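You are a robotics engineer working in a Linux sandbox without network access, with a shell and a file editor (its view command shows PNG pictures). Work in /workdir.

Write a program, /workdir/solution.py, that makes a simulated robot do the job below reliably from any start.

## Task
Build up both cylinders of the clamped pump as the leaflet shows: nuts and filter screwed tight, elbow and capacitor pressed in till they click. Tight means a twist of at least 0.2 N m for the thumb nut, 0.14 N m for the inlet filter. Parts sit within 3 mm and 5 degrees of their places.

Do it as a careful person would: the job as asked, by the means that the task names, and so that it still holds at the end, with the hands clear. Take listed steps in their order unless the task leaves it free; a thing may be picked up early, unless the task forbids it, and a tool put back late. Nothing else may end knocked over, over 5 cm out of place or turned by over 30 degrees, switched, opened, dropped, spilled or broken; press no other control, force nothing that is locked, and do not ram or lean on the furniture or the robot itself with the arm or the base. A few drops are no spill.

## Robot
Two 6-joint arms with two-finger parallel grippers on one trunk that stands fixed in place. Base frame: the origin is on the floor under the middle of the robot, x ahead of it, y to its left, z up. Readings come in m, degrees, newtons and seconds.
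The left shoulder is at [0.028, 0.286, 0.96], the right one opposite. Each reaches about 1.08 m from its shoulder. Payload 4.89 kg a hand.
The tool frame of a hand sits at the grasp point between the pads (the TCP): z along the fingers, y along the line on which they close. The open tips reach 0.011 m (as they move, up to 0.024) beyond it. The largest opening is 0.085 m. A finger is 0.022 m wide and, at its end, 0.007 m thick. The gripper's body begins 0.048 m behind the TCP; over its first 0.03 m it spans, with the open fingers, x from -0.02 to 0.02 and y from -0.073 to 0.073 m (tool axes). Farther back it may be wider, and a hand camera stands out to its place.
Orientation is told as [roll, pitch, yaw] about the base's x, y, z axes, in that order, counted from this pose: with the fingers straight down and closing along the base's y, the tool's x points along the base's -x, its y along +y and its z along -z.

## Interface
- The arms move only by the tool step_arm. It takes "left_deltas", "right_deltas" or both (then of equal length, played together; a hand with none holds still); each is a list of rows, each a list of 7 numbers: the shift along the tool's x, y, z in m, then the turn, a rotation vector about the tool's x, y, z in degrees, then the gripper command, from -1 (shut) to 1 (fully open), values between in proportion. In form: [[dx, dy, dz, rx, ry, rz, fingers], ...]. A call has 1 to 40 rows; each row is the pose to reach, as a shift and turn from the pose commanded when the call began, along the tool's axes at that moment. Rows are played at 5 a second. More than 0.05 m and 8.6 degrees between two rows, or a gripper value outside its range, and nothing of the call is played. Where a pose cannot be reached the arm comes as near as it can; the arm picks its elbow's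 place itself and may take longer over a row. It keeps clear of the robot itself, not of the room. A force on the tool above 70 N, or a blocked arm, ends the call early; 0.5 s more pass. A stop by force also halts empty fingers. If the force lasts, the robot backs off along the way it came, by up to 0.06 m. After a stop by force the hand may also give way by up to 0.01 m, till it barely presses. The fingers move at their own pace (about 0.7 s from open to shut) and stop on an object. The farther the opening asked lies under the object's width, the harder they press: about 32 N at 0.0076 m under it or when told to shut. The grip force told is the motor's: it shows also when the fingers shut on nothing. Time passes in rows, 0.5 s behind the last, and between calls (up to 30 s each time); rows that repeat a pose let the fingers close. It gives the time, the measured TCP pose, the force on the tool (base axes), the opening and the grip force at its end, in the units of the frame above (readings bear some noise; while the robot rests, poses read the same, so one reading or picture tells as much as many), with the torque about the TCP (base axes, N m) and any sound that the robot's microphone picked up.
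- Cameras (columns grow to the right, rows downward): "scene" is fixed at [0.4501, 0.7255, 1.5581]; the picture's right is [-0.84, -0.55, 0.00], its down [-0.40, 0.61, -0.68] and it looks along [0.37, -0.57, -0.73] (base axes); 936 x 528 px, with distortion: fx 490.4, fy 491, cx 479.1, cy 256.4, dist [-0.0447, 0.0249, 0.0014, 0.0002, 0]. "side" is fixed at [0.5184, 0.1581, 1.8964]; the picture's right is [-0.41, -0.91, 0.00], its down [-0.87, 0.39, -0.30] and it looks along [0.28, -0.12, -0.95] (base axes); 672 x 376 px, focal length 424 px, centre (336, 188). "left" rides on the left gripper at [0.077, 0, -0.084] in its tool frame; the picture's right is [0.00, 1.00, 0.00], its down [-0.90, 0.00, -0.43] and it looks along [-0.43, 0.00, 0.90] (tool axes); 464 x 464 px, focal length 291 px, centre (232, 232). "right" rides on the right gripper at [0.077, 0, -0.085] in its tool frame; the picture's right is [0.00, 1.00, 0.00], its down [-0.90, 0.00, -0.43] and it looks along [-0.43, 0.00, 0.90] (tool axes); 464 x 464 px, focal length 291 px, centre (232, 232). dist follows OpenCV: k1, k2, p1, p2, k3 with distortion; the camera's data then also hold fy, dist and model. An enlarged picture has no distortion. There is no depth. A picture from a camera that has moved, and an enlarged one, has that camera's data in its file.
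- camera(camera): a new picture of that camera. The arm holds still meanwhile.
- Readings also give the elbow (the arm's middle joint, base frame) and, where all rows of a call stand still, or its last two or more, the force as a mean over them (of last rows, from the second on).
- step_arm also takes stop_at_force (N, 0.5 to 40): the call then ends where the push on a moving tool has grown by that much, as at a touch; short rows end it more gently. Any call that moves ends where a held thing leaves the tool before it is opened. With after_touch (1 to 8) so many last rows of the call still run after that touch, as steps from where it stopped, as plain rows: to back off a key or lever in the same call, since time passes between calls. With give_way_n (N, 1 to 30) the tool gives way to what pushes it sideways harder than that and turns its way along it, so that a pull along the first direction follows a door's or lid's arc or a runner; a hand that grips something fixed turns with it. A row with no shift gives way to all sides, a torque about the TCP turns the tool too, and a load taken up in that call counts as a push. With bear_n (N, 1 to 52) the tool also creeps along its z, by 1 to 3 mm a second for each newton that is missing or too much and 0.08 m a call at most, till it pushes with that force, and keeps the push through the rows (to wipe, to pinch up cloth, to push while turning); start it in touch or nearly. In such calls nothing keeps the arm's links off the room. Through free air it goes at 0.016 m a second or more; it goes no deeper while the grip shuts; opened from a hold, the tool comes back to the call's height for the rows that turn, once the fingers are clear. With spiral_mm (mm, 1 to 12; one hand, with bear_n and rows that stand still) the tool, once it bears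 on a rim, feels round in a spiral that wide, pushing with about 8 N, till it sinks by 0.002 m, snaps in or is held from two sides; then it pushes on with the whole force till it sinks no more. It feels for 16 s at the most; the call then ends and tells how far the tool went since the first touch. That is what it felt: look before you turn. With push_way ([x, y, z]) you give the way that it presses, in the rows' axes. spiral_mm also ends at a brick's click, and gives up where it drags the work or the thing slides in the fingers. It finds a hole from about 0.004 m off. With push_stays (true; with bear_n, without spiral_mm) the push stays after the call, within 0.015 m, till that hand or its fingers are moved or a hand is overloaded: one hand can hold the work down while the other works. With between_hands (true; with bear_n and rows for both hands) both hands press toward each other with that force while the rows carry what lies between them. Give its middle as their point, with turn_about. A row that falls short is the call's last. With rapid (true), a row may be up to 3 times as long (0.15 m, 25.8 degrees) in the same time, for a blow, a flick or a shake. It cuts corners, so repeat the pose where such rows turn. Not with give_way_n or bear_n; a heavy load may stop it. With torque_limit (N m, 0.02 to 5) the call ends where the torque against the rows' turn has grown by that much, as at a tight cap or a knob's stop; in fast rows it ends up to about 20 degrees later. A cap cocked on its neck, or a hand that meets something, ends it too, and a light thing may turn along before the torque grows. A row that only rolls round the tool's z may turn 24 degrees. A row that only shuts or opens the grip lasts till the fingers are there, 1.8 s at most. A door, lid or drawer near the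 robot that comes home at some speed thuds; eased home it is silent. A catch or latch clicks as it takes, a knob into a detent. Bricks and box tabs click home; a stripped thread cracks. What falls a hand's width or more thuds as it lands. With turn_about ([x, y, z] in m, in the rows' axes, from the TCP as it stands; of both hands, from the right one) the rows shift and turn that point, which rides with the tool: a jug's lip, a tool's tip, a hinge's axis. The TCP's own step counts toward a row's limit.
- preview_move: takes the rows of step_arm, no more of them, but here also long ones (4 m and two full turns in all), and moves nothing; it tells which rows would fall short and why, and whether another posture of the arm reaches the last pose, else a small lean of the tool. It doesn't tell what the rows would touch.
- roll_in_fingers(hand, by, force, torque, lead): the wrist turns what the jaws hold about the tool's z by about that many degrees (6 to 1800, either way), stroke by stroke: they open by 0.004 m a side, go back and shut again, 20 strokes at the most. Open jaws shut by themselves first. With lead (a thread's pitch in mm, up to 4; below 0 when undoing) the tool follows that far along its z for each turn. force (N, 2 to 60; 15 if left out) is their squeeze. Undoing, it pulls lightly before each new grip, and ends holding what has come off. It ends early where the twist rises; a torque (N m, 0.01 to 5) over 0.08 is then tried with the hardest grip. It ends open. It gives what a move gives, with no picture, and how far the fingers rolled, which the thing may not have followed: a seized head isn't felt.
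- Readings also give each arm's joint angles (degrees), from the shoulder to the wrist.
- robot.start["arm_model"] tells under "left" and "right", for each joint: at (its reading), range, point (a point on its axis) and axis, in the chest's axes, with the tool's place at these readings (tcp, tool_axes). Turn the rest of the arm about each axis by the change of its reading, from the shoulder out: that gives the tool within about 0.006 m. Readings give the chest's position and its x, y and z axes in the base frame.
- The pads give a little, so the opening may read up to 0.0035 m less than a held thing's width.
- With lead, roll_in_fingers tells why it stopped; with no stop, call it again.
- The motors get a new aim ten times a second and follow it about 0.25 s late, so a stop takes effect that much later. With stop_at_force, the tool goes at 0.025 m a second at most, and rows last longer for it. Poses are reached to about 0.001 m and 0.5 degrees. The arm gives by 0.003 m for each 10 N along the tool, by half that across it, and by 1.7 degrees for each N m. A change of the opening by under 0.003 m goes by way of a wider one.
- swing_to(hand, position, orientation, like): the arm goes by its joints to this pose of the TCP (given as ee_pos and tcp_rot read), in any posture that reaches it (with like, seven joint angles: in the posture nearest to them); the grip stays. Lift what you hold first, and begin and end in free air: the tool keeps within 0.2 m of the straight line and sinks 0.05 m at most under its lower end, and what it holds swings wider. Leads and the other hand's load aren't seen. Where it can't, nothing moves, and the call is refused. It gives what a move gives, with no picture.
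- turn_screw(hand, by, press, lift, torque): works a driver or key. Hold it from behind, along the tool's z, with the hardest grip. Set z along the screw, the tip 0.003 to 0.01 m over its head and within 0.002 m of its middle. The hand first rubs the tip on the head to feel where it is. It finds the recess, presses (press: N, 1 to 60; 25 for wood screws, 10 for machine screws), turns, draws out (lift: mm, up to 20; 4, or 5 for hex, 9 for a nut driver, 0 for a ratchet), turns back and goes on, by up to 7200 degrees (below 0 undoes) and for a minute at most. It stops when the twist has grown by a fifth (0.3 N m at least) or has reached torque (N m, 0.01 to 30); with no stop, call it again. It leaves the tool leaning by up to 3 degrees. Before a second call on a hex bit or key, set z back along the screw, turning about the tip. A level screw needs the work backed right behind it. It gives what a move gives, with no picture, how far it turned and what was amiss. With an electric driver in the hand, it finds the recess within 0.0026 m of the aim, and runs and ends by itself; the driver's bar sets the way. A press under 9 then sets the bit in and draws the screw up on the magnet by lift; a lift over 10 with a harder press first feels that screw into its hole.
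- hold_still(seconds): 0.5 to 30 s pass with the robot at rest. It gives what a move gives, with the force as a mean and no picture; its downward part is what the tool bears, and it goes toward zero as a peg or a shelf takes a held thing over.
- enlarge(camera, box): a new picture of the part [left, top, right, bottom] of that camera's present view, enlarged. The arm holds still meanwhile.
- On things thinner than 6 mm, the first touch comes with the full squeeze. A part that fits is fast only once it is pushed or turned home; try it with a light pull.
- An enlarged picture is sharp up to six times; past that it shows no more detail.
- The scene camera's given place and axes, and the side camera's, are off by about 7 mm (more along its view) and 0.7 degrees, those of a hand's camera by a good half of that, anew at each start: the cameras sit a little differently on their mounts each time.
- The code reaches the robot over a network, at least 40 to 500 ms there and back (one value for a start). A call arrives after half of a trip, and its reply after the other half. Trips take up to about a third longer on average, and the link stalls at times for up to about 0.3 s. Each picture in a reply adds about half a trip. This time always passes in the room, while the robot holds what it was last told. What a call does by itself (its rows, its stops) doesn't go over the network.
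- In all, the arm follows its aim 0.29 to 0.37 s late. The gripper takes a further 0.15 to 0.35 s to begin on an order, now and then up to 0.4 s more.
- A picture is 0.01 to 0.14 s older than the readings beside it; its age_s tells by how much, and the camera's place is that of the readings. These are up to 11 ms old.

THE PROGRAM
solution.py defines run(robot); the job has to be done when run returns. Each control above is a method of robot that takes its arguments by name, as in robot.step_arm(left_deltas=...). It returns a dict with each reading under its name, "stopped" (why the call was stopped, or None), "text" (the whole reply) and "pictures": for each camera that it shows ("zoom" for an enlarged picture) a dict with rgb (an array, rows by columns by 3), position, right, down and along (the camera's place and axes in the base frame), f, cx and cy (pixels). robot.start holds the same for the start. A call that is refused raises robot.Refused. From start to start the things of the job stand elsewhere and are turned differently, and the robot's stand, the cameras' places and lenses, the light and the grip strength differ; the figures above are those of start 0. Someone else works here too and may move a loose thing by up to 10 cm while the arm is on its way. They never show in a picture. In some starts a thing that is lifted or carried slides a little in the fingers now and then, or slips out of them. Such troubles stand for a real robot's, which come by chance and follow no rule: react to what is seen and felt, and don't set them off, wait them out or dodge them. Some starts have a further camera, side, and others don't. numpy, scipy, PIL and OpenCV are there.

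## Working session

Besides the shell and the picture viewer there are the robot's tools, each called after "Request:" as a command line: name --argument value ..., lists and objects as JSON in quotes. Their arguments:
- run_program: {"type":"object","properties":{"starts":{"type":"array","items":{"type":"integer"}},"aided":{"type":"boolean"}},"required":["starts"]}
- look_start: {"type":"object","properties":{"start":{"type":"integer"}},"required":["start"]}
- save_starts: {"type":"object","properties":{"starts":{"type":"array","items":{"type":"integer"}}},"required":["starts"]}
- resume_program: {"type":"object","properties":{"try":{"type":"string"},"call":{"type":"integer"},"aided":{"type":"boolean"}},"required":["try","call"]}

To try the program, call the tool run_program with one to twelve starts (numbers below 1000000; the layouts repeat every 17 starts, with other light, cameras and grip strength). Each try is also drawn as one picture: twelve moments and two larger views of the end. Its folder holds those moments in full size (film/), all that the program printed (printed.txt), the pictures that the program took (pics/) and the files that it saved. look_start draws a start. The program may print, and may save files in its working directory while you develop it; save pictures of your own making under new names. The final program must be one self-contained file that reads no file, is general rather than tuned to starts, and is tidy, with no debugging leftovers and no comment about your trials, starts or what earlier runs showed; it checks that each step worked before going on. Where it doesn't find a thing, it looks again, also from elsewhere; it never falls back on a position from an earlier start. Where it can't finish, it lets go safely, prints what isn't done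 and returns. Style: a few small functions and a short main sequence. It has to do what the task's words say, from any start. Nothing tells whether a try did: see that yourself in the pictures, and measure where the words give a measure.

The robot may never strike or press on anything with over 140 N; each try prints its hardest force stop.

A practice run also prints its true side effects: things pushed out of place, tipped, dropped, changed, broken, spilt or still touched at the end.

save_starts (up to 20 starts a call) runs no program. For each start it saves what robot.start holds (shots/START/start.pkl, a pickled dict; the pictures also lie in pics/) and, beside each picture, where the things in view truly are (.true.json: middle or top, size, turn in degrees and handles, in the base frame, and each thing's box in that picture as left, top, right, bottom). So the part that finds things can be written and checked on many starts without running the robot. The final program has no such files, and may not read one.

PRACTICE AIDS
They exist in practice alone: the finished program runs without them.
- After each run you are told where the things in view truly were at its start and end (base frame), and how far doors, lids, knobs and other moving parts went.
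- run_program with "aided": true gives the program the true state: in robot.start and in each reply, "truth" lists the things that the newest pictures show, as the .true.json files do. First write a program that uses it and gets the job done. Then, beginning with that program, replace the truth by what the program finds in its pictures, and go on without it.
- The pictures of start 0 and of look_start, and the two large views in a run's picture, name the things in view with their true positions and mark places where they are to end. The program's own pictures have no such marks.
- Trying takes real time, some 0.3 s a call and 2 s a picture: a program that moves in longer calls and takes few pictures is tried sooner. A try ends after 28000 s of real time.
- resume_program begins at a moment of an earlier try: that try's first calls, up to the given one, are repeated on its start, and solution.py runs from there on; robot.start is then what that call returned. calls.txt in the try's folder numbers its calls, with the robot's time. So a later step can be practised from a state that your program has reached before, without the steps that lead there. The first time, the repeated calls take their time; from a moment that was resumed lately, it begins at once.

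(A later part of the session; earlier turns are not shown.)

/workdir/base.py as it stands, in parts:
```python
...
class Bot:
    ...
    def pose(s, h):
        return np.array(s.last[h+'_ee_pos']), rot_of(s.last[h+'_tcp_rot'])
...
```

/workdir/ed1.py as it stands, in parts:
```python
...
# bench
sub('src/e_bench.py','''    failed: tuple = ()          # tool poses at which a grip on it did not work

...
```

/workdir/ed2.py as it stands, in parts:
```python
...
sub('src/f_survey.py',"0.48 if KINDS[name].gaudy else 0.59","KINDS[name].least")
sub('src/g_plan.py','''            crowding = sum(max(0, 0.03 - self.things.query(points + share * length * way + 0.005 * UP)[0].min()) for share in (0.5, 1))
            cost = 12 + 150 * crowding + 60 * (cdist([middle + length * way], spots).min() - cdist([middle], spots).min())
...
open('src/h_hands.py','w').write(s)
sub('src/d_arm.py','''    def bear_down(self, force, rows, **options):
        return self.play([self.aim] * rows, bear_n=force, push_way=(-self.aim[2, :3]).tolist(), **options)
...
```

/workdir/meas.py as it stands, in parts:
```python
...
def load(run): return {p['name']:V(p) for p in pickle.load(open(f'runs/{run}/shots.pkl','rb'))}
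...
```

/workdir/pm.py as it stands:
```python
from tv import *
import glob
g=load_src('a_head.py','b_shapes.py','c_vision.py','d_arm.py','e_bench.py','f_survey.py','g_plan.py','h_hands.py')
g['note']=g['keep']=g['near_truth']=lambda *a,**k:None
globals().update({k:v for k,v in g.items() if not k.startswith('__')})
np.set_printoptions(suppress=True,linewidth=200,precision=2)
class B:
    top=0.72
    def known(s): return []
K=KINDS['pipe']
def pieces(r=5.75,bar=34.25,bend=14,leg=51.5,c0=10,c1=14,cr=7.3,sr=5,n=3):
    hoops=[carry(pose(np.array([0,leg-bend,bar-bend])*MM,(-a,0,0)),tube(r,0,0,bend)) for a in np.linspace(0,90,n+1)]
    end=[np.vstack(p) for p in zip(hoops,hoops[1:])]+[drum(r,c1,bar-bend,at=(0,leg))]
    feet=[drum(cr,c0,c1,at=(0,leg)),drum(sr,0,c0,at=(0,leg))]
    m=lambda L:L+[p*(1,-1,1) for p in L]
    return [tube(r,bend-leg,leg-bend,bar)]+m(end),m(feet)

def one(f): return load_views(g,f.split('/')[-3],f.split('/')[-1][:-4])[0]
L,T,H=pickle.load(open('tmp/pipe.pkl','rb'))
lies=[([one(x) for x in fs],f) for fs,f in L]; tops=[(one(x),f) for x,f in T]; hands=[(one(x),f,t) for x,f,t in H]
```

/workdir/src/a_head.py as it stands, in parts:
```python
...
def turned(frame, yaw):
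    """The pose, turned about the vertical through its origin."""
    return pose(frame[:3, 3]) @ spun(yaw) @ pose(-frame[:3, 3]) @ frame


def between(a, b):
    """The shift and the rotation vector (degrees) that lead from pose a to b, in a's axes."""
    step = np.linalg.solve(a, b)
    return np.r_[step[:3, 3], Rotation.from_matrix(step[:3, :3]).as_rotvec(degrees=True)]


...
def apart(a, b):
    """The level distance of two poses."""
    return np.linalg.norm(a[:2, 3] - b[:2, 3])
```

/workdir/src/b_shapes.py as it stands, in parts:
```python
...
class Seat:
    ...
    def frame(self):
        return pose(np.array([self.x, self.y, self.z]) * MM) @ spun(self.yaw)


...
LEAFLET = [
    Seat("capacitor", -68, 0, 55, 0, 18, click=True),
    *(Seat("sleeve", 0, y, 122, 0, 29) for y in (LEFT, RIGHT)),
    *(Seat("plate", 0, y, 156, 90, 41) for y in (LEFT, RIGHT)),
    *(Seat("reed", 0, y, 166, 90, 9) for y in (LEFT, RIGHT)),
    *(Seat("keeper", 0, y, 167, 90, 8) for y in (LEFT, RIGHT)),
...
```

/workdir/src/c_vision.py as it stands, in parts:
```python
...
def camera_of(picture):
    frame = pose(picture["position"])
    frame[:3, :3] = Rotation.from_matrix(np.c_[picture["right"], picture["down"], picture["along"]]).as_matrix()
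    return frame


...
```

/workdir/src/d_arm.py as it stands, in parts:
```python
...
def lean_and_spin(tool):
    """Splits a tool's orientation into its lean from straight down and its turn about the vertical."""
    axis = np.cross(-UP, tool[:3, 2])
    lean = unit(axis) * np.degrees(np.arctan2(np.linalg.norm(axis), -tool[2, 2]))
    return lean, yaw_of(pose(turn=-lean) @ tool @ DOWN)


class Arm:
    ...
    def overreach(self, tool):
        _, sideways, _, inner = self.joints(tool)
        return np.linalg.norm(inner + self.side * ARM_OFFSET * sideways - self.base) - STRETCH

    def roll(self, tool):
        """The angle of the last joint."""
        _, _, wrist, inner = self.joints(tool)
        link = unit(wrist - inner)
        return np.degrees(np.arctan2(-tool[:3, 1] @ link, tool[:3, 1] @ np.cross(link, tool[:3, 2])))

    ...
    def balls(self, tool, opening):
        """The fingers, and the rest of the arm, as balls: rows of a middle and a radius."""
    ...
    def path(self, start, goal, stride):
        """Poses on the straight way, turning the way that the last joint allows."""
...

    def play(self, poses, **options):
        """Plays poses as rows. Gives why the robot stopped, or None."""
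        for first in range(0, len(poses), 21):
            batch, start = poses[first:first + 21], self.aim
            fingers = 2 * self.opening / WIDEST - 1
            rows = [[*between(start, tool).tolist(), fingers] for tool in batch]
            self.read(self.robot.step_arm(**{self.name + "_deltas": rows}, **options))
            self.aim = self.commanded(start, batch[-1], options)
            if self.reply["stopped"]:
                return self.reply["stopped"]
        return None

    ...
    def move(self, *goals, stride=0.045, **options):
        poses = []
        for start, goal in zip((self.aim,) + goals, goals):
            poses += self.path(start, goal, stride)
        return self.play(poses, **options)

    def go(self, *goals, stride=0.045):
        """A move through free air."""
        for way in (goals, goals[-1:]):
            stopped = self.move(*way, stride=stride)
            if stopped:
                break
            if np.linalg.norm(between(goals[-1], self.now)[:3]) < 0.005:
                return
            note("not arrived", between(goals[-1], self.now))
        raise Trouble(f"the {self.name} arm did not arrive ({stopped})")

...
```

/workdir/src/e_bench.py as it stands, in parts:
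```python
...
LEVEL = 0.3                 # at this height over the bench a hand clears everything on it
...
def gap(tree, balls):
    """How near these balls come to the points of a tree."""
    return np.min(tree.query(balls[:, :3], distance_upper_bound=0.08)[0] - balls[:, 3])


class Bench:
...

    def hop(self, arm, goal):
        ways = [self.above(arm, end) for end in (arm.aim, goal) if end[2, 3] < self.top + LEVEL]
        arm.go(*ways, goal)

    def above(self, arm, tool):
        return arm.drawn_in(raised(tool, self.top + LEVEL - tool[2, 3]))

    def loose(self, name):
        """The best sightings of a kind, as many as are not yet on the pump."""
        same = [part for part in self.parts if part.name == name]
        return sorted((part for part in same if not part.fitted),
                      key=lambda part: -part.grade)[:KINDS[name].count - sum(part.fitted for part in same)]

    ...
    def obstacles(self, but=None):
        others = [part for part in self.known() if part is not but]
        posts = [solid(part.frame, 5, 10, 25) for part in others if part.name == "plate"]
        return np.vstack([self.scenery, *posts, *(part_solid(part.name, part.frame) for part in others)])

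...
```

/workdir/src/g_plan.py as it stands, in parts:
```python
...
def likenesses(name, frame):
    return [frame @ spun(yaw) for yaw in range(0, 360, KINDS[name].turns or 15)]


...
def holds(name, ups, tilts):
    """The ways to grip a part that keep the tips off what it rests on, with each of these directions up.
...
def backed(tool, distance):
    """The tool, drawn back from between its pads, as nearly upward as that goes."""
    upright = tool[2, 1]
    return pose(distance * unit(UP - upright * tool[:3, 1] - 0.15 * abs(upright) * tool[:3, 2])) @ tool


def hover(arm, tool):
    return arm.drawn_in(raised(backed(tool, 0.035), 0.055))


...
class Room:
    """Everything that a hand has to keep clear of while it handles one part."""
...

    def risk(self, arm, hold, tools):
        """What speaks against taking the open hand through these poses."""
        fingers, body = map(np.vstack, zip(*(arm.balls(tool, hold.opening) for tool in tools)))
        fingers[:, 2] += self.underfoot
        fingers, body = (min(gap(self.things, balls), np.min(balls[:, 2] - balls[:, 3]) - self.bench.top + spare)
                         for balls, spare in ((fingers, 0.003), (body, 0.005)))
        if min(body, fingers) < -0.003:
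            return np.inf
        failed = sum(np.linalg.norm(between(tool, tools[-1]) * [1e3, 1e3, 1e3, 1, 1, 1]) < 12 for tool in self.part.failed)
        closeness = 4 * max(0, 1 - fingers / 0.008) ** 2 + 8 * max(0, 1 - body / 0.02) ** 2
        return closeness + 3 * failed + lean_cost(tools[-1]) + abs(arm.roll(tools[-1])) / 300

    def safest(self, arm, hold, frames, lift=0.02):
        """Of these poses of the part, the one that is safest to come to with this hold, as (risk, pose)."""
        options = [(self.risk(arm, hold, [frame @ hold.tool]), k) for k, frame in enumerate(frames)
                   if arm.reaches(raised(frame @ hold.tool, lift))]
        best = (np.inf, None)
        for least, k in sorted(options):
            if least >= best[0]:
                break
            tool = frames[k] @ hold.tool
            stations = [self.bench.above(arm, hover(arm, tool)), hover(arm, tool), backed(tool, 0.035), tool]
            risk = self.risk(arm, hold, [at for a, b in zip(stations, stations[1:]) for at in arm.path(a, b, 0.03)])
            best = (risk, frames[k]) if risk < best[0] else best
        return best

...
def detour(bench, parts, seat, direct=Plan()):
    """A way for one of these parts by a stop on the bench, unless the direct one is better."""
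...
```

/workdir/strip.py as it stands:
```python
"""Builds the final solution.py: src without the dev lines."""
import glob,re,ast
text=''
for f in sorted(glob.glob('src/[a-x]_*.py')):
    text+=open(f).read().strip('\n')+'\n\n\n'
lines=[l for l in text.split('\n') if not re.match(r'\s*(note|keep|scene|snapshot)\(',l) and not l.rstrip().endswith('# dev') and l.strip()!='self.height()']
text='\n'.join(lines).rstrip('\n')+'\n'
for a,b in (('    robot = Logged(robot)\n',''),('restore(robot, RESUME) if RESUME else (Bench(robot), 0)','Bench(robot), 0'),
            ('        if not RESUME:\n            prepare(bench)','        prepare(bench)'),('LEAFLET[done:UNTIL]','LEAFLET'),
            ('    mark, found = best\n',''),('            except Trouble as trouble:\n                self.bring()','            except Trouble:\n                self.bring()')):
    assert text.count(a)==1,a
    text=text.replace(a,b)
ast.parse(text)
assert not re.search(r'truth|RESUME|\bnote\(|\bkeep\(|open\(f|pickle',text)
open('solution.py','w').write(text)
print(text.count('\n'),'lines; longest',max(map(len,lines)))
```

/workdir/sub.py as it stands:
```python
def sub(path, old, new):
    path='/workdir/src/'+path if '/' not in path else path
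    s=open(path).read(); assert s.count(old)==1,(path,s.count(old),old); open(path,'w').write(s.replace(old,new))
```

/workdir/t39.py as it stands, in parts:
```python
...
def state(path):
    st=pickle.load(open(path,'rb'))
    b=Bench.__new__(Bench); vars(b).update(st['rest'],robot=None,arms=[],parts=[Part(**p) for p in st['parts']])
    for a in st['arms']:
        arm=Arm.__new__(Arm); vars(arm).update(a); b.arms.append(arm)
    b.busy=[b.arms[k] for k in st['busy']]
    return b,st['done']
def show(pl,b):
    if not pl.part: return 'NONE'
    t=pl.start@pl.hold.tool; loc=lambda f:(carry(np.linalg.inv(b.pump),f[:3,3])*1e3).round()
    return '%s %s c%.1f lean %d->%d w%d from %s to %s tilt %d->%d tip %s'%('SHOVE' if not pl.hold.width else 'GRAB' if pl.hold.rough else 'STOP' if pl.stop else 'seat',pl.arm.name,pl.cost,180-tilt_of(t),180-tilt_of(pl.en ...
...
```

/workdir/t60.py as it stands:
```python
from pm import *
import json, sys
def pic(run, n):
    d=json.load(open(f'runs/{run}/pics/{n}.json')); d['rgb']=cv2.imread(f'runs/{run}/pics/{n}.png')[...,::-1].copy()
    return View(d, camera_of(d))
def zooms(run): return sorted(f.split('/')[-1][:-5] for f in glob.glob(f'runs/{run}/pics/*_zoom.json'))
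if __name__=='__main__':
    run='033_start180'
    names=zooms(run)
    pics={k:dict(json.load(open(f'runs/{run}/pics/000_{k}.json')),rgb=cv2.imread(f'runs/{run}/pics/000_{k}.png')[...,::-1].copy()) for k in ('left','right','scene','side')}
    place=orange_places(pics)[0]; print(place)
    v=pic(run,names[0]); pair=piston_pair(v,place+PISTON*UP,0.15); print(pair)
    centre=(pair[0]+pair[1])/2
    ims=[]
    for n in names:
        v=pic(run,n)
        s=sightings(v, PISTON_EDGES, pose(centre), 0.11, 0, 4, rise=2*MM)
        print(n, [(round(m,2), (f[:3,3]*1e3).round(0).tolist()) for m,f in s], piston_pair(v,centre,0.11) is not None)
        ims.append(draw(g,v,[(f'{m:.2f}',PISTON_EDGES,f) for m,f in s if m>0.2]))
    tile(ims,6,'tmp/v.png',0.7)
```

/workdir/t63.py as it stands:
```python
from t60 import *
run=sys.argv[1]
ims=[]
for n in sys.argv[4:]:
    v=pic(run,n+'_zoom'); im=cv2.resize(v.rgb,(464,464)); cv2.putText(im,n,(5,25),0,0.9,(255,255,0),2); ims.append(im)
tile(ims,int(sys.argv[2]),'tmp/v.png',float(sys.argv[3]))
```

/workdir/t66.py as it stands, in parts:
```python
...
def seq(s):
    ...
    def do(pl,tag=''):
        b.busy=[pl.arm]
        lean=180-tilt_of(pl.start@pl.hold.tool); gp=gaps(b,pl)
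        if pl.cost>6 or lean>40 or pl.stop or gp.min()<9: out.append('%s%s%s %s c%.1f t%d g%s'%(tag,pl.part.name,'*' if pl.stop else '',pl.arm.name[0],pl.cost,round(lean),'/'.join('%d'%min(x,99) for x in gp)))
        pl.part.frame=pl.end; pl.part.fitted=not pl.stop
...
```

```bash
cd /workdir && sed -n 48,75p runs/035_start186/calls.txt | tr '\n' ';'; ls runs/035_start186/film; ls runs/*/state_99* | tr '\n' ' '; OMP_NUM_THREADS=1 python t63.py 035_start186 4 0.7 057 075 081 087 090 093 096 102
```

```text
48 110.1 s enlarge;49 113.3 s step_arm;50 113.4 s enlarge;51 119.7 s step_arm;52 120.8 s step_arm;53 120.8 s enlarge;54 125.2 s step_arm;55 125.2 s enlarge;56 132.4 s step_arm;57 133.5 s step_arm;58 133.6 s enlarge;59 144.4 s step_arm;60 147.2 s step_arm;61 149.2 s step_arm;62 150.3 s step_arm;63 150.3 s enlarge;64 156.3 s step_arm;65 158.3 s step_arm;66 160.0 s step_arm;67 161.1 s step_arm;68 161.2 s enlarge;69 165.9 s step_arm;70 166.0 s enlarge;71 172.2 s step_arm;72 173.7 s step_arm;73 173.8 s enlarge;74 176.2 s step_arm;75 176.3 s enlarge;00_0s.png
01_56s.png
02_120s.png
03_207s.png
04_332s.png
05_524s.png
06_723s.png
07_944s.png
08_1164s.png
09_1530s.png
10_1966s.png
11_2334s.png
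runs/021_start0/state_99_57.pkl runs/021_start10/state_99_52.pkl runs/021_start1001/state_99_54.pkl runs/021_start1015/state_99_54.pkl runs/021_start12/state_99_55.pkl runs/021_start8/state_99_53.pkl runs/025_start1/state_99_54.pkl runs/025_start2/state_99_52.pkl runs/025_start3/state_99_52.pkl runs/025_start4/state_99_54.pkl runs/026_start10/state_99_52.pkl runs/026_start11/state_99_53.pkl runs/026_start6/state_99_52.pkl runs/026_start7/state_99_55.pkl runs/027_start17/state_99_54.pkl runs/027_start22/state_99_52.pkl runs/027_start29/state_99_52.pkl runs/027_start33/state_99_55.pkl runs/029_start25/state_99_54.pkl runs/029_start26/state_99_58.pkl runs/029_start30/state_99_56.pkl runs/029_start31/state_99_54.pkl runs/030_start39/state_99_56.pkl runs/030_start40/state_99_52.pkl runs/030_start42/state_99_55.pkl runs/030_start43/state_99_52.pkl runs/030_start46/state_99_52.pkl runs/030_start47/state_99_57.pkl runs/030_start48/state_99_55.pkl runs/030_start49/state_99_51.pkl runs/031_start51/state_99_53.pkl runs/031_start52/state_99_52.pkl runs/031_start53/state_99_52.pkl runs/031_start54/state_99_56.pkl runs/031_start55/state_99_52.pkl runs/031_start58/state_99_54.pkl runs/031_start61/state_99_54.pkl runs/031_start67/state_99_56.pkl runs/032_start69/state_99_54.pkl runs/032_start70/state_99_52.pkl runs/032_start73/state_99_52.pkl runs/032_start74/state_99_55.pkl 
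```

View /workdir/tmp/v.png

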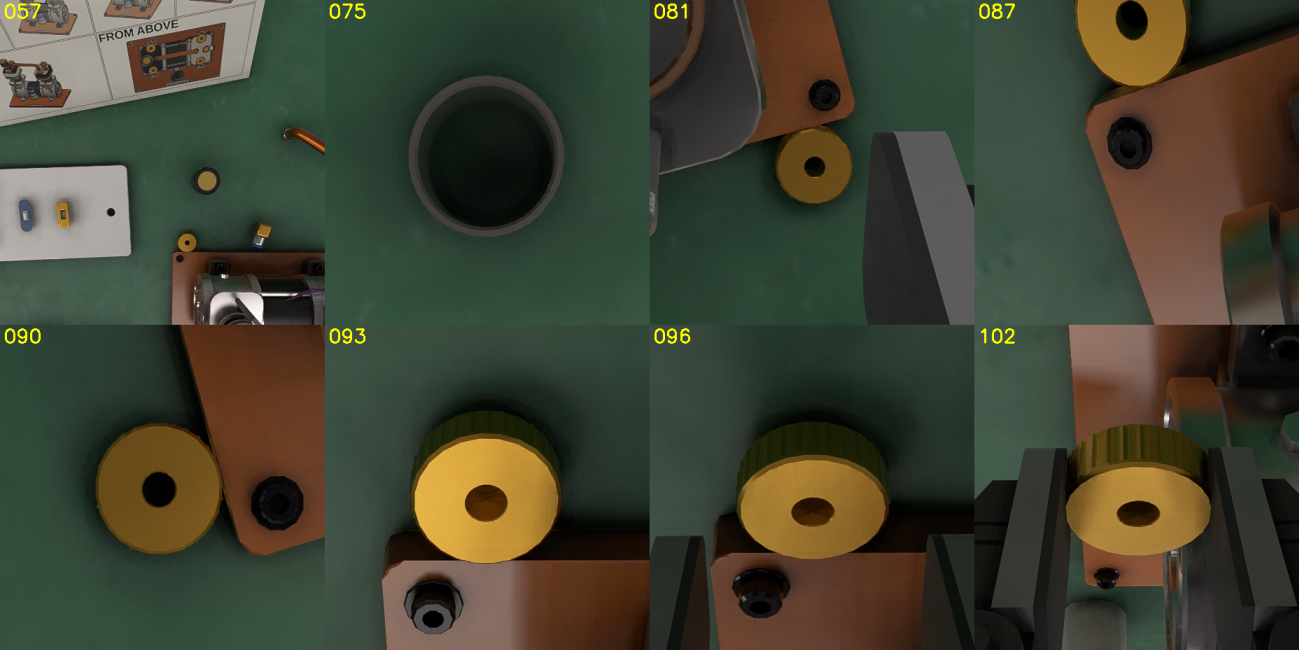

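```bash
cd /workdir && cat > t69.py <<'E'
from t39 import *
import json
bench,done=state('runs/031_start67/state_99_56.pkl')
arm=bench.arms[1]
def tool_of(n):
    d=json.load(open(f'runs/035_start186/pics/{n}_zoom.json')); c=camera_of(d)
    return c@np.linalg.inv(np.array([[0,-.9025,-.4307,.077],[1,0,0,0],[0,-.4307,.9025,-.085],[0,0,0,1]]))
part=min(bench.loose('nut'),key=lambda p:apart(p.frame,pose((.818,-.094,0)))); print(part.frame[:3,3]*1e3)
room=Room(bench,part)
prev=tool_of('075')
for n in ('081','087','093'):
    t=tool_of(n); print(n,(t[:3,3]*1e3).round(),lean_and_spin(t),arm.roll(t))
    c=[(np.linalg.norm(between(t,f@h.tool)[3:]),k,j) for k,h in enumerate(holds('nut',((0,0,1),(0,0,1)),np.arange(-180,180,7.5))) for j,f in enumerate(likenesses('nut',part.frame))]
    e,k,j=min(c); h=list(holds('nut',((0,0,1),(0,0,1)),np.arange(-180,180,7.5)))[k]; f=likenesses('nut',part.frame)[j]
    f=turned(f,lean_and_spin(t)[1]-lean_and_spin(f@h.tool)[1])
    tool=f@h.tool; hv=hover(arm,tool); ab=bench.above(arm,hv)
    print(' err',between(t,tool)[3:],'tool',(tool[:3,3]*1e3).round(),'hover',(hv[:3,3]*1e3).round(),'above',(ab[:3,3]*1e3).round(),'over',arm.overreach(hv),'safest',room.safest(arm,h,[f])[0])
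    print(' rows',[len(arm.path(a,b,0.045)) for a,b in ((prev,bench.above(arm,prev)),(bench.above(arm,prev),ab),(ab,hv))])
    for at in arm.path(ab,hv,0.01):
        fi,bo=arm.balls(at,h.opening); d=room.things.query(bo[:,:3])[0]-bo[:,3]
        print('   ',(at[:3,3]*1e3).round(),'fingers %.0f body %.0f'%(min(99,gap(room.things,fi)*1e3),d.min()*1e3),np.argmin(d),'roll %.0f'%arm.roll(at))
    prev=t
E
OMP_NUM_THREADS=1 python t69.py
```

```text
[817.56 -92.46 719.96]
081 [ 761. -121. 1023.] (array([ 5.98, 21.92, -0.  ]), np.float64(-14.946890820692323)) -23.10224075010328
 err [ 0.12 -0.22  0.02] tool [824. -94. 749.] hover [815. -98. 839.] above [ 764. -120. 1020.] over -0.0024684289316280195 safest 3.444895848151509
 rows [2, 26, 5]
    [ 767. -119. 1010.] fingers 70 body 101 3 roll -23
    [ 770. -117. 1001.] fingers 60 body 92 3 roll -23
    [ 772. -116.  991.] fingers 50 body 82 3 roll -23
    [ 775. -115.  982.] fingers 41 body 73 3 roll -23
    [ 778. -114.  972.] fingers 31 body 63 3 roll -23
    [ 780. -113.  963.] fingers 22 body 54 3 roll -24
    [ 783. -112.  953.] fingers 12 body 45 3 roll -24
    [ 786. -111.  944.] fingers 4 body 36 3 roll -24
    [ 788. -109.  934.] fingers 1 body 27 3 roll -24
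    [ 791. -108.  925.] fingers 3 body 19 3 roll -24
    [ 794. -107.  915.] fingers 5 body 13 3 roll -24
    [ 796. -106.  906.] fingers 6 body 9 3 roll -24
    [ 799. -105.  896.] fingers 8 body 9 3 roll -24
    [ 802. -104.  887.] fingers 11 body 11 3 roll -24
    [ 804. -103.  877.] fingers 13 body 14 3 roll -24
    [ 807. -102.  868.] fingers 9 body 17 3 roll -24
    [ 810. -100.  858.] fingers 4 body 20 3 roll -24
    [812. -99. 849.] fingers 7 body 22 3 roll -24
    [815. -98. 839.] fingers 7 body 24 3 roll -24
087 [ 765. -117. 1025.] (array([ 5.03, 21.44, -0.  ]), np.float64(164.54245477177568)) 155.65418403704086
 err [ 0.84 -0.5  -0.17] tool [824. -94. 749.] hover [815. -98. 839.] above [ 764. -120. 1020.] over -0.0030341259961087497 safest 3.9896292792654817
 rows [1, 23, 5]
    [ 767. -119. 1010.] fingers 70 body 101 0 roll 156
    [ 770. -117. 1001.] fingers 60 body 92 0 roll 156
    [ 772. -116.  991.] fingers 50 body 82 0 roll 156
    [ 775. -115.  982.] fingers 41 body 73 0 roll 156
    [ 778. -114.  972.] fingers 31 body 63 0 roll 156
    [ 780. -113.  963.] fingers 22 body 54 0 roll 156
    [ 783. -112.  953.] fingers 12 body 45 0 roll 156
    [ 786. -111.  944.] fingers 4 body 36 0 roll 156
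    [ 788. -110.  934.] fingers 1 body 27 0 roll 156
    [ 791. -108.  925.] fingers 3 body 19 0 roll 156
    [ 794. -107.  915.] fingers 5 body 13 0 roll 156
    [ 796. -106.  906.] fingers 6 body 9 0 roll 156
    [ 799. -105.  896.] fingers 8 body 8 0 roll 156
    [ 802. -104.  887.] fingers 11 body 11 0 roll 156
    [ 804. -103.  877.] fingers 13 body 14 0 roll 156
    [ 807. -102.  868.] fingers 8 body 16 0 roll 156
    [ 810. -100.  858.] fingers 4 body 19 0 roll 156
    [812. -99. 849.] fingers 7 body 22 0 roll 156
    [815. -98. 839.] fingers 7 body 24 0 roll 156
093 [820. -93. 838.] (array([-0.05, 15.19,  0.  ]), np.float64(-179.88870084097076)) 167.59715024271168
 err [ 0.02  0.19 -0.  ] tool [822. -92. 749.] hover [822. -92. 839.] above [ 785. -108. 1020.] over -0.013357698711163213 safest 4.825548113354157
 rows [1, 3, 5]
    [ 787. -107. 1010.] fingers 71 body 103 0 roll 168
    [ 789. -107. 1001.] fingers 62 body 94 0 roll 168
    [ 791. -106.  991.] fingers 53 body 85 0 roll 168
    [ 793. -105.  982.] fingers 45 body 76 0 roll 168
    [ 795. -104.  972.] fingers 36 body 67 0 roll 168
    [ 797. -103.  963.] fingers 28 body 59 0 roll 168
    [ 799. -102.  953.] fingers 21 body 51 0 roll 168
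    [ 801. -102.  944.] fingers 16 body 44 0 roll 168
    [ 803. -101.  934.] fingers 15 body 37 0 roll 168
    [ 805. -100.  925.] fingers 17 body 32 0 roll 168
    [807. -99. 915.] fingers 19 body 28 0 roll 168
    [809. -98. 906.] fingers 21 body 26 0 roll 168
    [810. -97. 896.] fingers 23 body 26 0 roll 168
    [812. -97. 887.] fingers 25 body 28 0 roll 168
    [814. -96. 877.] fingers 23 body 30 0 roll 168
    [816. -95. 868.] fingers 19 body 32 0 roll 168
    [818. -94. 858.] fingers 19 body 34 0 roll 168
    [820. -93. 849.] fingers 21 body 35 30 roll 168
    [822. -92. 839.] fingers 20 body 31 30 roll 168
```

```bash
cd /workdir && PYTHONPATH=. python - <<'E'
from sub import sub
sub('src/d_arm.py','''    def play(self, poses, **options):''','''    def swept(self, start, goal, opening):
        """The arm's balls all along the straight way between two poses."""
        return np.vstack([balls for tool in self.path(start, goal, 0.015) for balls in self.balls(tool, opening)])

    def play(self, poses, **options):''')
sub('src/d_arm.py','''    def go(self, *goals, stride=0.045):''','''    def go(self, *goals, **options):''')
sub('src/d_arm.py','''            stopped = self.move(*way, stride=stride)''','''            stopped = self.move(*way, **options)''')
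sub('src/e_bench.py','''    def hop(self, arm, goal):
        ways = [self.above(arm, end) for end in (arm.aim, goal) if end[2, 3] < self.top + LEVEL]
        arm.go(*ways, goal)
''','''    def hop(self, arm, goal):
        """Goes up, across and down. Where the way down leads close past something, the hand feels its way."""
        ways = [self.above(arm, end) for end in (arm.aim, goal) if end[2, 3] < self.top + LEVEL]
        if goal[2, 3] < self.top + LEVEL and gap(cKDTree(self.obstacles()), arm.swept(ways[-1], goal, arm.opening)) < 0.02:
            arm.go(*ways)
            arm.go(goal, stride=0.01, stop_at_force=8)
        else:
            arm.go(*ways, goal)
''')
sub('src/g_plan.py','''    def risk(self, arm, hold, tools):
        """What speaks against taking the open hand through these poses."""
        fingers, body = map(np.vstack, zip(*(arm.balls(tool, hold.opening) for tool in tools)))
        fingers[:, 2] += self.underfoot
        fingers, body = (min(gap(self.things, balls), np.min(balls[:, 2] - balls[:, 3]) - self.bench.top + spare)
                         for balls, spare in ((fingers, 0.003), (body, 0.005)))
''','''    def risk(self, arm, hold, tools, *swept):
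        """What speaks against taking the open hand through these poses, and through the room that it sweeps on its way there."""
        fingers, body = map(np.vstack, zip(*(arm.balls(tool, hold.opening) for tool in tools)))
        fingers[:, 2] += self.underfoot
        fingers, body = (min(gap(self.things, balls), np.min(balls[:, 2] - balls[:, 3]) - self.bench.top + spare)
                         for balls, spare in ((fingers, 0.003), (np.vstack([body, *swept]), 0.005)))
''')
sub('src/g_plan.py','''            stations = [self.bench.above(arm, hover(arm, tool)), hover(arm, tool), backed(tool, 0.035), tool]
            risk = self.risk(arm, hold, [at for a, b in zip(stations, stations[1:]) for at in arm.path(a, b, 0.03)])
''','''            over, near = hover(arm, tool), backed(tool, 0.035)
            way_down = arm.swept(self.bench.above(arm, over), over, hold.opening)
            risk = self.risk(arm, hold, arm.path(over, near, 0.03) + arm.path(near, tool, 0.03), way_down)
''')
E
grep -n "\.go(" src/*.py | cut -c1-150; python strip.py
sed -i 's/if pl.cost>6 or lean>40 or pl.stop or gp.min()<9: out.append(/hv=hover(pl.arm,pl.start@pl.hold.tool); gp=np.r_[gp,1e3*gap(cKDTree(b.obstacles()),pl.arm.swept(b.above(pl.arm,hv),hv,pl.hold.opening))]\n        if pl.cost>6 or lean>40 or pl.stop or gp.min()<9 or gp[-1]<20: out.append(/' t66.py
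time OMP_NUM_THREADS=1 timeout 200 python t66.py
cat > t70.py <<'E'
from t39 import *
for f in ('runs/031_start67/state_99_56.pkl','runs/027_start33/state_99_55.pkl'):
  for dy in (0,-0.0015):
    b,d=state(f); part=min(b.loose('nut'),key=lambda p:apart(p.frame,pose((.818,-.094,0)))); part.frame=pose((0,dy,0))@part.frame
    pl=detour(b,[part],LEAFLET[16]); hv=hover(pl.arm,pl.start@pl.hold.tool)
    print(show(pl,b),1e3*gap(cKDTree(b.obstacles()),pl.arm.swept(b.above(pl.arm,hv),hv,pl.hold.opening)))
E
OMP_NUM_THREADS=1 python t70.py; for r in runs/033_* runs/035_*; do echo -n "$r $(tail -1 $r/calls.txt | cut -d' ' -f2); "; done
```

```text
src/e_bench.py:96:            arm.go(*ways)
src/e_bench.py:97:            arm.go(goal, stride=0.01, stop_at_force=8)
src/e_bench.py:99:            arm.go(*ways, goal)
src/e_bench.py:197:    arm.go(raised(tool, 0.07))
src/h_hands.py:159:            self.arm.go(*self.room.route(self.arm, self.held, self.tool(0), 0.015), stride=0.02)
src/h_hands.py:228:        arm.go(hover(arm, tool))
src/h_hands.py:251:                    self.arm.go(*self.lift(0.04), stride=0.02)
src/h_hands.py:293:        self.arm.go(*self.lift(0.03), stride=0.02)
1772 lines; longest 136
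0 8s sleeve r c5.1 t0 g6/26/99/18; nut l c1.2 t0 g20/26/99/17
1 5s pipe l c1.1 t15 g20/99/99/19
2 6s 
3 5s filter* l c5.6 t7 g14/99/99/13
4 5s nut* r c5.0 t15 g17/99/99/34; filter* l c5.5 t15 g17/99/99/18
5 7s EARLY nut* r c9.9 t45 g20/19/99/66; nut* l c12.6 t53 g19/99/99/34; filter* l c12.7 t53 g39/99/99/68
6 5s nut l c4.1 t0 g6/28/99/9
7 6s 
8 4s 
9 6s nut* r c9.2 t8 g10/99/99/18; nut r c0.9 t0 g17/99/99/18
10 8s nut* l c7.1 t30 g23/30/99/39; elbow r c5.8 t23 g6/28/99/9; filter* r c7.0 t30 g47/21/99/39
11 5s 
12 7s EARLY nut* r c8.4 t37 g18/19/99/58; elbow l c12.0 t52 g18/99/99/46; filter* r c7.1 t30 g56/20/99/68
13 5s nut* r c5.3 t15 g27/99/99/29
14 8s EARLY elbow* r c10.1 t45 g21/25/99/73; nut r c7.7 t0 g11/19/1/8
15 8s EARLY nut* r c9.3 t7 g5/99/99/11; nut r c2.7 t0 g10/24/99/13; nut* l c5.2 t15 g21/99/99/21; filter r c5.6 t0 g3/99/8/16
16 9s EARLY nut* r c8.9 t15 g9/99/99/15; sleeve* r c6.8 t30 g39/99/99/67; nut* r c4.3 t8 g99/99/99/99; filter* l c5.9 t23 g19/99/99/34
STOP right c8.7 lean 14->15 w25 from [ 78. 107.   0.] to [  73. -490.    0.] tilt 0->0 tip [ 76. 108.   6.] 15.280488194763555
STOP right c8.9 lean 14->15 w25 from [ 78. 106.   0.] to [  73. -490.    0.] tilt 0->0 tip [ 76. 106.   6.] 15.392027607216086
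STOP right c8.6 lean 14->15 w25 from [ 78. 107.   0.] to [  73. -490.    0.] tilt 0->0 tip [ 76. 107.   6.] 15.520168969987408
STOP right c9.0 lean 14->15 w25 from [ 78. 105.   0.] to [  73. -490.    0.] tilt 0->0 tip [ 76. 106.   6.] 15.480026685214556
runs/033_start170 1925.8; runs/033_start171 1872.5; runs/033_start172 2090.3; runs/033_start173 1770.4; runs/033_start174 1927.5; runs/033_start175 2190.4; runs/033_start176 2134.6; runs/033_start177 1895.7; runs/033_start178 1733.6; runs/033_start179 1740.5; runs/033_start180 83.9; runs/033_start181 2076.0; runs/035_start182 2565.9; runs/035_start183 2794.0; runs/035_start184 1906.1; runs/035_start185 2236.3; runs/035_start186 2333.5; runs/035_start187 2141.8; runs/035_start192 1937.5; runs/035_start193 1828.4; runs/035_start196 1650.3; runs/035_start197 3810.0; runs/035_start201 1780.3; runs/035_start202 1876.3; real	1m4.926s
user	1m59.843s
sys	0m0.559s
```

```bash
cd /workdir && cp solution.py old/final_036.py && cp -r src old/src_036 && diff old/final_035.py solution.py; python -c "import solution; print(solution.run)"
```

```text
592a593,596
>     def swept(self, start, goal, opening):
>         """The arm's balls all along the straight way between two poses."""
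>         return np.vstack([balls for tool in self.path(start, goal, 0.015) for balls in self.balls(tool, opening)])
> 
620c624
<     def go(self, *goals, stride=0.045):
---
>     def go(self, *goals, **options):
623c627
<             stopped = self.move(*way, stride=stride)
---
>             stopped = self.move(*way, **options)
777a782
>         """Goes up, across and down. Where the way down leads close past something, the hand feels its way."""
779c784,788
<         arm.go(*ways, goal)
---
>         if goal[2, 3] < self.top + LEVEL and gap(cKDTree(self.obstacles()), arm.swept(ways[-1], goal, arm.opening)) < 0.02:
>             arm.go(*ways)
>             arm.go(goal, stride=0.01, stop_at_force=8)
>         else:
>             arm.go(*ways, goal)
1222,1223c1231,1232
<     def risk(self, arm, hold, tools):
<         """What speaks against taking the open hand through these poses."""
---
>     def risk(self, arm, hold, tools, *swept):
>         """What speaks against taking the open hand through these poses, and through the room that it sweeps on its way there."""
1227c1236
<                          for balls, spare in ((fingers, 0.003), (body, 0.005)))
---
>                          for balls, spare in ((fingers, 0.003), (np.vstack([body, *swept]), 0.005)))
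1243,1244c1252,1254
<             stations = [self.bench.above(arm, hover(arm, tool)), hover(arm, tool), backed(tool, 0.035), tool]
<             risk = self.risk(arm, hold, [at for a, b in zip(stations, stations[1:]) for at in arm.path(a, b, 0.03)])
---
>             over, near = hover(arm, tool), backed(tool, 0.035)
>             way_down = arm.swept(self.bench.above(arm, over), over, hold.opening)
>             risk = self.risk(arm, hold, arm.path(over, near, 0.03) + arm.path(near, tool, 0.03), way_down)
<function run at 0x7f960be96340>
```

Request:
run_program --starts '[203,204,210,213,218,219]'

```text
start 203: the program ran to its end; ended at 2056 s after 699 calls; force stops 0; side effects: none; picture: runs/036_start203/film.png
truly, at the start (base frame, m): short sleeve middle [0.669, 0.115, 0.737], turned 29.0 degrees; ported valve plate middle [0.667, 0.019, 0.73], turned 178.0 degrees; valve reed middle [0.851, 0.111, 0.742], turned -87.0 degrees; reed keeper middle [0.854, 0.063, 0.744], turned -87.0 degrees; head gasket middle [0.848, 0.183, 0.742], turned -87.0 degrees; inlet head middle [0.605, 0.209, 0.733], turned 105.0 degrees; short sleeve middle [1.069, -0.398, 0.737], turned 86.0 degrees; ported valve plate middle [0.657, -0.678, 0.73], turned 53.0 degrees; valve reed middle [0.817, -0.481, 0.742], turned -90.0 degrees; reed keeper middle [0.817, -0.433, 0.744], turned -90.0 degrees; head gasket middle [0.817, -0.553, 0.742], turned -90.0 degrees; outlet head middle [0.647, -0.51, 0.733], turned -169.0 degrees; cross pipe middle [0.932, -0.264, 0.74], turned -119.0 degrees; thumb nut middle [0.69, 0.245, 0.726], turned 20.0 degrees; thumb nut middle [0.818, -0.093, 0.726], turned -25.0 degrees; thumb nut middle [0.71, -0.407, 0.726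], turned 105.0 degrees
truly, at the end (base frame, m): short sleeve middle [0.74, -0.134, 0.859], turned 14.0 degrees; ported valve plate middle [0.74, -0.134, 0.886], turned 90.0 degrees; valve reed middle [0.741, -0.266, 0.887], turned -90.0 degrees; reed keeper middle [0.741, -0.266, 0.891], turned -90.0 degrees; head gasket middle [0.74, -0.266, 0.887], turned -90.0 degrees; inlet head middle [0.741, -0.135, 0.901], turned -90.0 degrees; short sleeve middle [0.74, -0.265, 0.859], turned 83.0 degrees; ported valve plate middle [0.74, -0.266, 0.886], turned 90.0 degrees; valve reed middle [0.74, -0.134, 0.887], turned -90.0 degrees; reed keeper middle [0.741, -0.134, 0.891], turned -90.0 degrees; head gasket middle [0.739, -0.135, 0.887], turned -91.0 degrees; outlet head middle [0.741, -0.266, 0.901], turned -90.0 degrees; cross pipe middle [0.74, -0.2, 0.92], turned -90.0 degrees; thumb nut middle [0.706, -0.266, 0.916], turned -50.0 degrees; thumb nut middle [0.774, -0.266, 0.916], turned -62.0 degrees; thumb nut middle [0.706, -0.134, 0.916], turned 116.0 degrees

start 204: the program ran to its end; ended at 1709 s after 557 calls; force stops 0; side effects: none; picture: runs/036_start204/film.png
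truly, at the start (base frame, m): short sleeve middle [0.718, 0.278, 0.737], turned 160.0 degrees; ported valve plate middle [0.621, 0.336, 0.73], turned 6.0 degrees; valve reed middle [0.874, 0.313, 0.742], turned -82.0 degrees; reed keeper middle [0.881, 0.265, 0.744], turned -82.0 degrees; head gasket middle [0.863, 0.384, 0.742], turned -82.0 degrees; inlet head middle [0.674, 0.474, 0.733], turned -38.0 degrees; short sleeve middle [0.896, -0.046, 0.737], turned -1.0 degrees; ported valve plate middle [0.702, -0.238, 0.73], turned -103.0 degrees; valve reed middle [0.889, -0.286, 0.742], turned -92.0 degrees; reed keeper middle [0.89, -0.238, 0.744], turned -92.0 degrees; head gasket middle [0.886, -0.358, 0.742], turned -92.0 degrees; outlet head middle [0.76, -0.45, 0.733], turned 22.0 degrees; cross pipe middle [1.064, -0.234, 0.74], turned -114.0 degrees; thumb nut middle [0.68, 0.192, 0.726], turned 63.0 degrees; thumb nut middle [0.905, 0.091, 0.726], turned -86.0 degrees; thumb nut middle [0.62, 0.007, 0.726], turned -75.0 degrees
truly, at the end (base frame, m): short sleeve middle [0.79, -0.066, 0.859], turned 129.0 degrees; ported valve plate middle [0.789, -0.066, 0.886], turned 90.0 degrees; valve reed middle [0.79, 0.064, 0.887], turned -90.0 degrees; reed keeper middle [0.789, -0.066, 0.891], turned -90.0 degrees; head gasket middle [0.79, 0.066, 0.887], turned -90.0 degrees; inlet head middle [0.789, 0.065, 0.901], turned -90.0 degrees; short sleeve middle [0.79, 0.066, 0.859], turned 14.0 degrees; ported valve plate middle [0.79, 0.065, 0.886], turned -90.0 degrees; valve reed middle [0.789, -0.066, 0.887], turned -90.0 degrees; reed keeper middle [0.791, 0.064, 0.891], turned -90.0 degrees; head gasket middle [0.79, -0.066, 0.887], turned -90.0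 degrees; outlet head middle [0.79, -0.065, 0.901], turned -90.0 degrees; cross pipe middle [0.79, 0.0, 0.92], turned -90.0 degrees; thumb nut middle [0.824, 0.065, 0.916], turned 27.0 degrees; thumb nut middle [0.756, -0.066, 0.916], turned 4.0 degrees; thumb nut middle [0.756, 0.065, 0.916], turned -139.0 degrees

start 210: the program ran to its end; ended at 1935 s after 599 calls; force stops 0; side effects: none; picture: runs/036_start210/film.png
truly, at the start (base frame, m): short sleeve middle [0.475, 0.512, 0.737], turned -60.0 degrees; ported valve plate middle [0.302, 0.59, 0.73], turned -127.0 degrees; valve reed middle [0.536, 0.703, 0.742], turned -53.0 degrees; reed keeper middle [0.566, 0.665, 0.744], turned -53.0 degrees; head gasket middle [0.493, 0.76, 0.742], turned -53.0 degrees; inlet head middle [0.278, 0.733, 0.733], turned -111.0 degrees; short sleeve middle [0.974, 0.494, 0.737], turned -141.0 degrees; ported valve plate middle [0.585, 0.276, 0.73], turned 60.0 degrees; valve reed middle [0.905, 0.252, 0.742], turned -35.0 degrees; reed keeper middle [0.865, 0.28, 0.744], turned -35.0 degrees; head gasket middle [0.964, 0.211, 0.742], turned -35.0 degrees; outlet head middle [0.818, 0.159, 0.733], turned -134.0 degrees; cross pipe middle [0.838, 0.536, 0.74], turned -65.0 degrees; thumb nut middle [0.668, 0.581, 0.726], turned -63.0 degrees; thumb nut middle [0.35, 0.677, 0.726], turned 13.0 degrees; thumb nut middle [0.774, 0.511, 0.726], turned 173.0 degrees
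truly, at the end (base frame, m): short sleeve middle [0.618, 0.5, 0.859], turned -62.0 degrees; ported valve plate middle [0.711, 0.407, 0.886], turned 136.0 degrees; valve reed middle [0.618, 0.499, 0.887], turned -45.0 degrees; reed keeper middle [0.618, 0.499, 0.891], turned -45.0 degrees; head gasket middle [0.618, 0.499, 0.887], turned -45.0 degrees; inlet head middle [0.618, 0.499, 0.901], turned -45.0 degrees; short sleeve middle [0.711, 0.406, 0.859], turned -65.0 degrees; ported valve plate middle [0.618, 0.499, 0.886], turned 135.0 degrees; valve reed middle [0.711, 0.407, 0.887], turned -45.0 degrees; reed keeper middle [0.711, 0.407, 0.891], turned -44.0 degrees; head gasket middle [0.711, 0.406, 0.887], turned -44.0 degrees; outlet head middle [0.711, 0.406, 0.901], turned -44.0 degrees; cross pipe middle [0.664, 0.453, 0.92], turned -45.0 degrees; thumb nut middle [0.642, 0.523, 0.916], turned -111.0 degrees; thumb nut middle [0.687, 0.382, 0.916], turned -31.0 degrees; thumb nut middle [0.594, 0.475, 0.916], turned -79.0 degrees
trying again: the plate is no longer under the hand

start 213: the program ran to its end; ended at 2027 s after 595 calls; force stops 0; side effects: none; picture: runs/036_start213/film.png
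truly, at the start (base frame, m): short sleeve middle [0.871, -0.383, 0.737], turned 166.0 degrees; ported valve plate middle [0.827, -0.244, 0.73], turned -82.0 degrees; valve reed middle [0.776, -0.064, 0.742], turned -89.0 degrees; reed keeper middle [0.777, -0.112, 0.744], turned -89.0 degrees; head gasket middle [0.776, 0.008, 0.742], turned -89.0 degrees; inlet head middle [0.692, 0.123, 0.733], turned -77.0 degrees; short sleeve middle [0.986, -0.58, 0.737], turned -115.0 degrees; ported valve plate middle [0.616, -0.779, 0.73], turned -160.0 degrees; valve reed middle [0.775, -0.638, 0.742], turned -90.0 degrees; reed keeper middle [0.775, -0.59, 0.744], turned -90.0 degrees; head gasket middle [0.775, -0.71, 0.742], turned -90.0 degrees; outlet head middle [0.663, -0.6, 0.733], turned -171.0 degrees; cross pipe middle [0.987, -0.411, 0.74], turned -153.0 degrees; thumb nut middle [0.548, -0.354, 0.726], turned -31.0 degrees; thumb nut middle [0.548, -0.282, 0.726], turned -106.0 degrees; thumb nut middle [0.518, -0.416, 0.726], turned -121.0 degrees
truly, at the end (base frame, m): short sleeve middle [0.69, -0.284, 0.859], turned -131.0 degrees; ported valve plate middle [0.69, -0.415, 0.886], turned -90.0 degrees; valve reed middle [0.69, -0.284, 0.887], turned -90.0 degrees; reed keeper middle [0.69, -0.285, 0.891], turned -90.0 degrees; head gasket middle [0.69, -0.285, 0.887], turned -90.0 degrees; inlet head middle [0.69, -0.285, 0.901], turned -90.0 degrees; short sleeve middle [0.69, -0.416, 0.859], turned -115.0 degrees; ported valve plate middle [0.69, -0.285, 0.886], turned -90.0 degrees; valve reed middle [0.69, -0.415, 0.887], turned -89.0 degrees; reed keeper middle [0.689, -0.415, 0.891], turned -90.0 degrees; head gasket middle [0.689, -0.415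, 0.887], turned -90.0 degrees; outlet head middle [0.69, -0.415, 0.901], turned -90.0 degrees; cross pipe middle [0.689, -0.351, 0.92], turned 90.0 degrees; thumb nut middle [0.656, -0.416, 0.916], turned 89.0 degrees; thumb nut middle [0.724, -0.284, 0.916], turned -154.0 degrees; thumb nut middle [0.656, -0.284, 0.916], turned -132.0 degrees
trying again: the sleeve is no longer under the hand

start 218: the program ran to its end; ended at 1693 s after 568 calls; force stops 0; side effects: none; picture: runs/036_start218/film.png
truly, at the start (base frame, m): short sleeve middle [0.887, -0.158, 0.737], turned 54.0 degrees; ported valve plate middle [0.621, -0.074, 0.73], turned -83.0 degrees; valve reed middle [0.874, 0.145, 0.742], turned -90.0 degrees; reed keeper middle [0.874, 0.097, 0.744], turned -90.0 degrees; head gasket middle [0.875, 0.217, 0.742], turned -90.0 degrees; inlet head middle [0.678, 0.027, 0.733], turned 106.0 degrees; short sleeve middle [0.986, -0.206, 0.737], turned 59.0 degrees; ported valve plate middle [0.67, -0.375, 0.73], turned -108.0 degrees; valve reed middle [0.889, -0.453, 0.742], turned -89.0 degrees; reed keeper middle [0.888, -0.405, 0.744], turned -89.0 degrees; head gasket middle [0.89, -0.525, 0.742], turned -89.0 degrees; outlet head middle [0.679, -0.57, 0.733], turned -153.0 degrees; cross pipe middle [1.097, -0.395, 0.74], turned -121.0 degrees; thumb nut middle [0.765, 0.152, 0.726], turned -41.0 degrees; thumb nut middle [0.895, -0.058, 0.726], turned 172.0 degrees; thumb nut middle [0.769, -0.552, 0.726], turned -144.0 degrees
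truly, at the end (base frame, m): short sleeve middle [0.79, -0.084, 0.859], turned 69.0 degrees; ported valve plate middle [0.79, -0.084, 0.886], turned -90.0 degrees; valve reed middle [0.79, -0.215, 0.887], turned -90.0 degrees; reed keeper middle [0.79, -0.084, 0.891], turned -90.0 degrees; head gasket middle [0.79, -0.216, 0.887], turned -90.0 degrees; inlet head middle [0.79, -0.085, 0.901], turned -90.0 degrees; short sleeve middle [0.79, -0.216, 0.859], turned 30.0 degrees; ported valve plate middle [0.79, -0.216, 0.886], turned -90.0 degrees; valve reed middle [0.79, -0.084, 0.887], turned -90.0 degrees; reed keeper middle [0.791, -0.216, 0.891], turned -90.0 degrees; head gasket middle [0.79, -0.085, 0.887], turned -90.0 degrees; outlet head middle [0.79, -0.216, 0.901], turned -90.0 degrees; cross pipe middle [0.79, -0.151, 0.92], turned -91.0 degrees; thumb nut middle [0.824, -0.084, 0.916], turned -104.0 degrees; thumb nut middle [0.756, -0.216, 0.916], turned 90.0 degrees; thumb nut middle [0.824, -0.216, 0.916], turned -165.0 degrees

start 219: the program ran to its end; ended at 2096 s after 688 calls; force stops 0; side effects: none; picture: runs/036_start219/film.png
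truly, at the start (base frame, m): short sleeve middle [0.62, -0.166, 0.737], turned -116.0 degrees; ported valve plate middle [0.729, 0.052, 0.73], turned -161.0 degrees; valve reed middle [0.887, 0.146, 0.742], turned -83.0 degrees; reed keeper middle [0.893, 0.099, 0.744], turned -83.0 degrees; head gasket middle [0.879, 0.218, 0.742], turned -83.0 degrees; inlet head middle [0.654, 0.195, 0.733], turned -85.0 degrees; short sleeve middle [0.633, -0.313, 0.737], turned -18.0 degrees; ported valve plate middle [0.66, -0.417, 0.73], turned -146.0 degrees; valve reed middle [0.84, -0.443, 0.742], turned -75.0 degrees; reed keeper middle [0.828, -0.397, 0.744], turned -75.0 degrees; head gasket middle [0.859, -0.513, 0.742], turned -75.0 degrees; outlet head middle [0.674, -0.537, 0.733], turned -63.0 degrees; cross pipe middle [1.048, -0.475, 0.74], turned -104.0 degrees; thumb nut middle [0.881, -0.092, 0.726], turned 56.0 degrees; thumb nut middle [0.921, -0.037, 0.726], turned -18.0 degrees; thumb nut middle [0.656, -0.019, 0.726], turned 127.0 degrees
truly, at the end (base frame, m): short sleeve middle [0.79, -0.085, 0.859], turned -115.0 degrees; ported valve plate middle [0.79, -0.085, 0.886], turned -90.0 degrees; valve reed middle [0.789, -0.215, 0.887], turned -91.0 degrees; reed keeper middle [0.79, -0.085, 0.891], turned -89.0 degrees; head gasket middle [0.789, -0.216, 0.887], turned -90.0 degrees; inlet head middle [0.79, -0.085, 0.901], turned -90.0 degrees; short sleeve middle [0.79, -0.216, 0.859], turned -18.0 degrees; ported valve plate middle [0.789, -0.215, 0.886], turned -90.0 degrees; valve reed middle [0.79, -0.085, 0.887], turned -89.0 degrees; reed keeper middle [0.789, -0.215, 0.891], turned -90.0 degrees; head gasket middle [0.79, -0.085,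 0.887], turned -90.0 degrees; outlet head middle [0.79, -0.216, 0.901], turned -91.0 degrees; cross pipe middle [0.789, -0.151, 0.92], turned -90.0 degrees; thumb nut middle [0.824, -0.216, 0.916], turned -154.0 degrees; thumb nut middle [0.756, -0.216, 0.916], turned -33.0 degrees; thumb nut middle [0.756, -0.084, 0.916], turned 86.0 degrees
trying again: the gasket lies askew in the fingers
trying again: the inlet head is no longer under the hand
```

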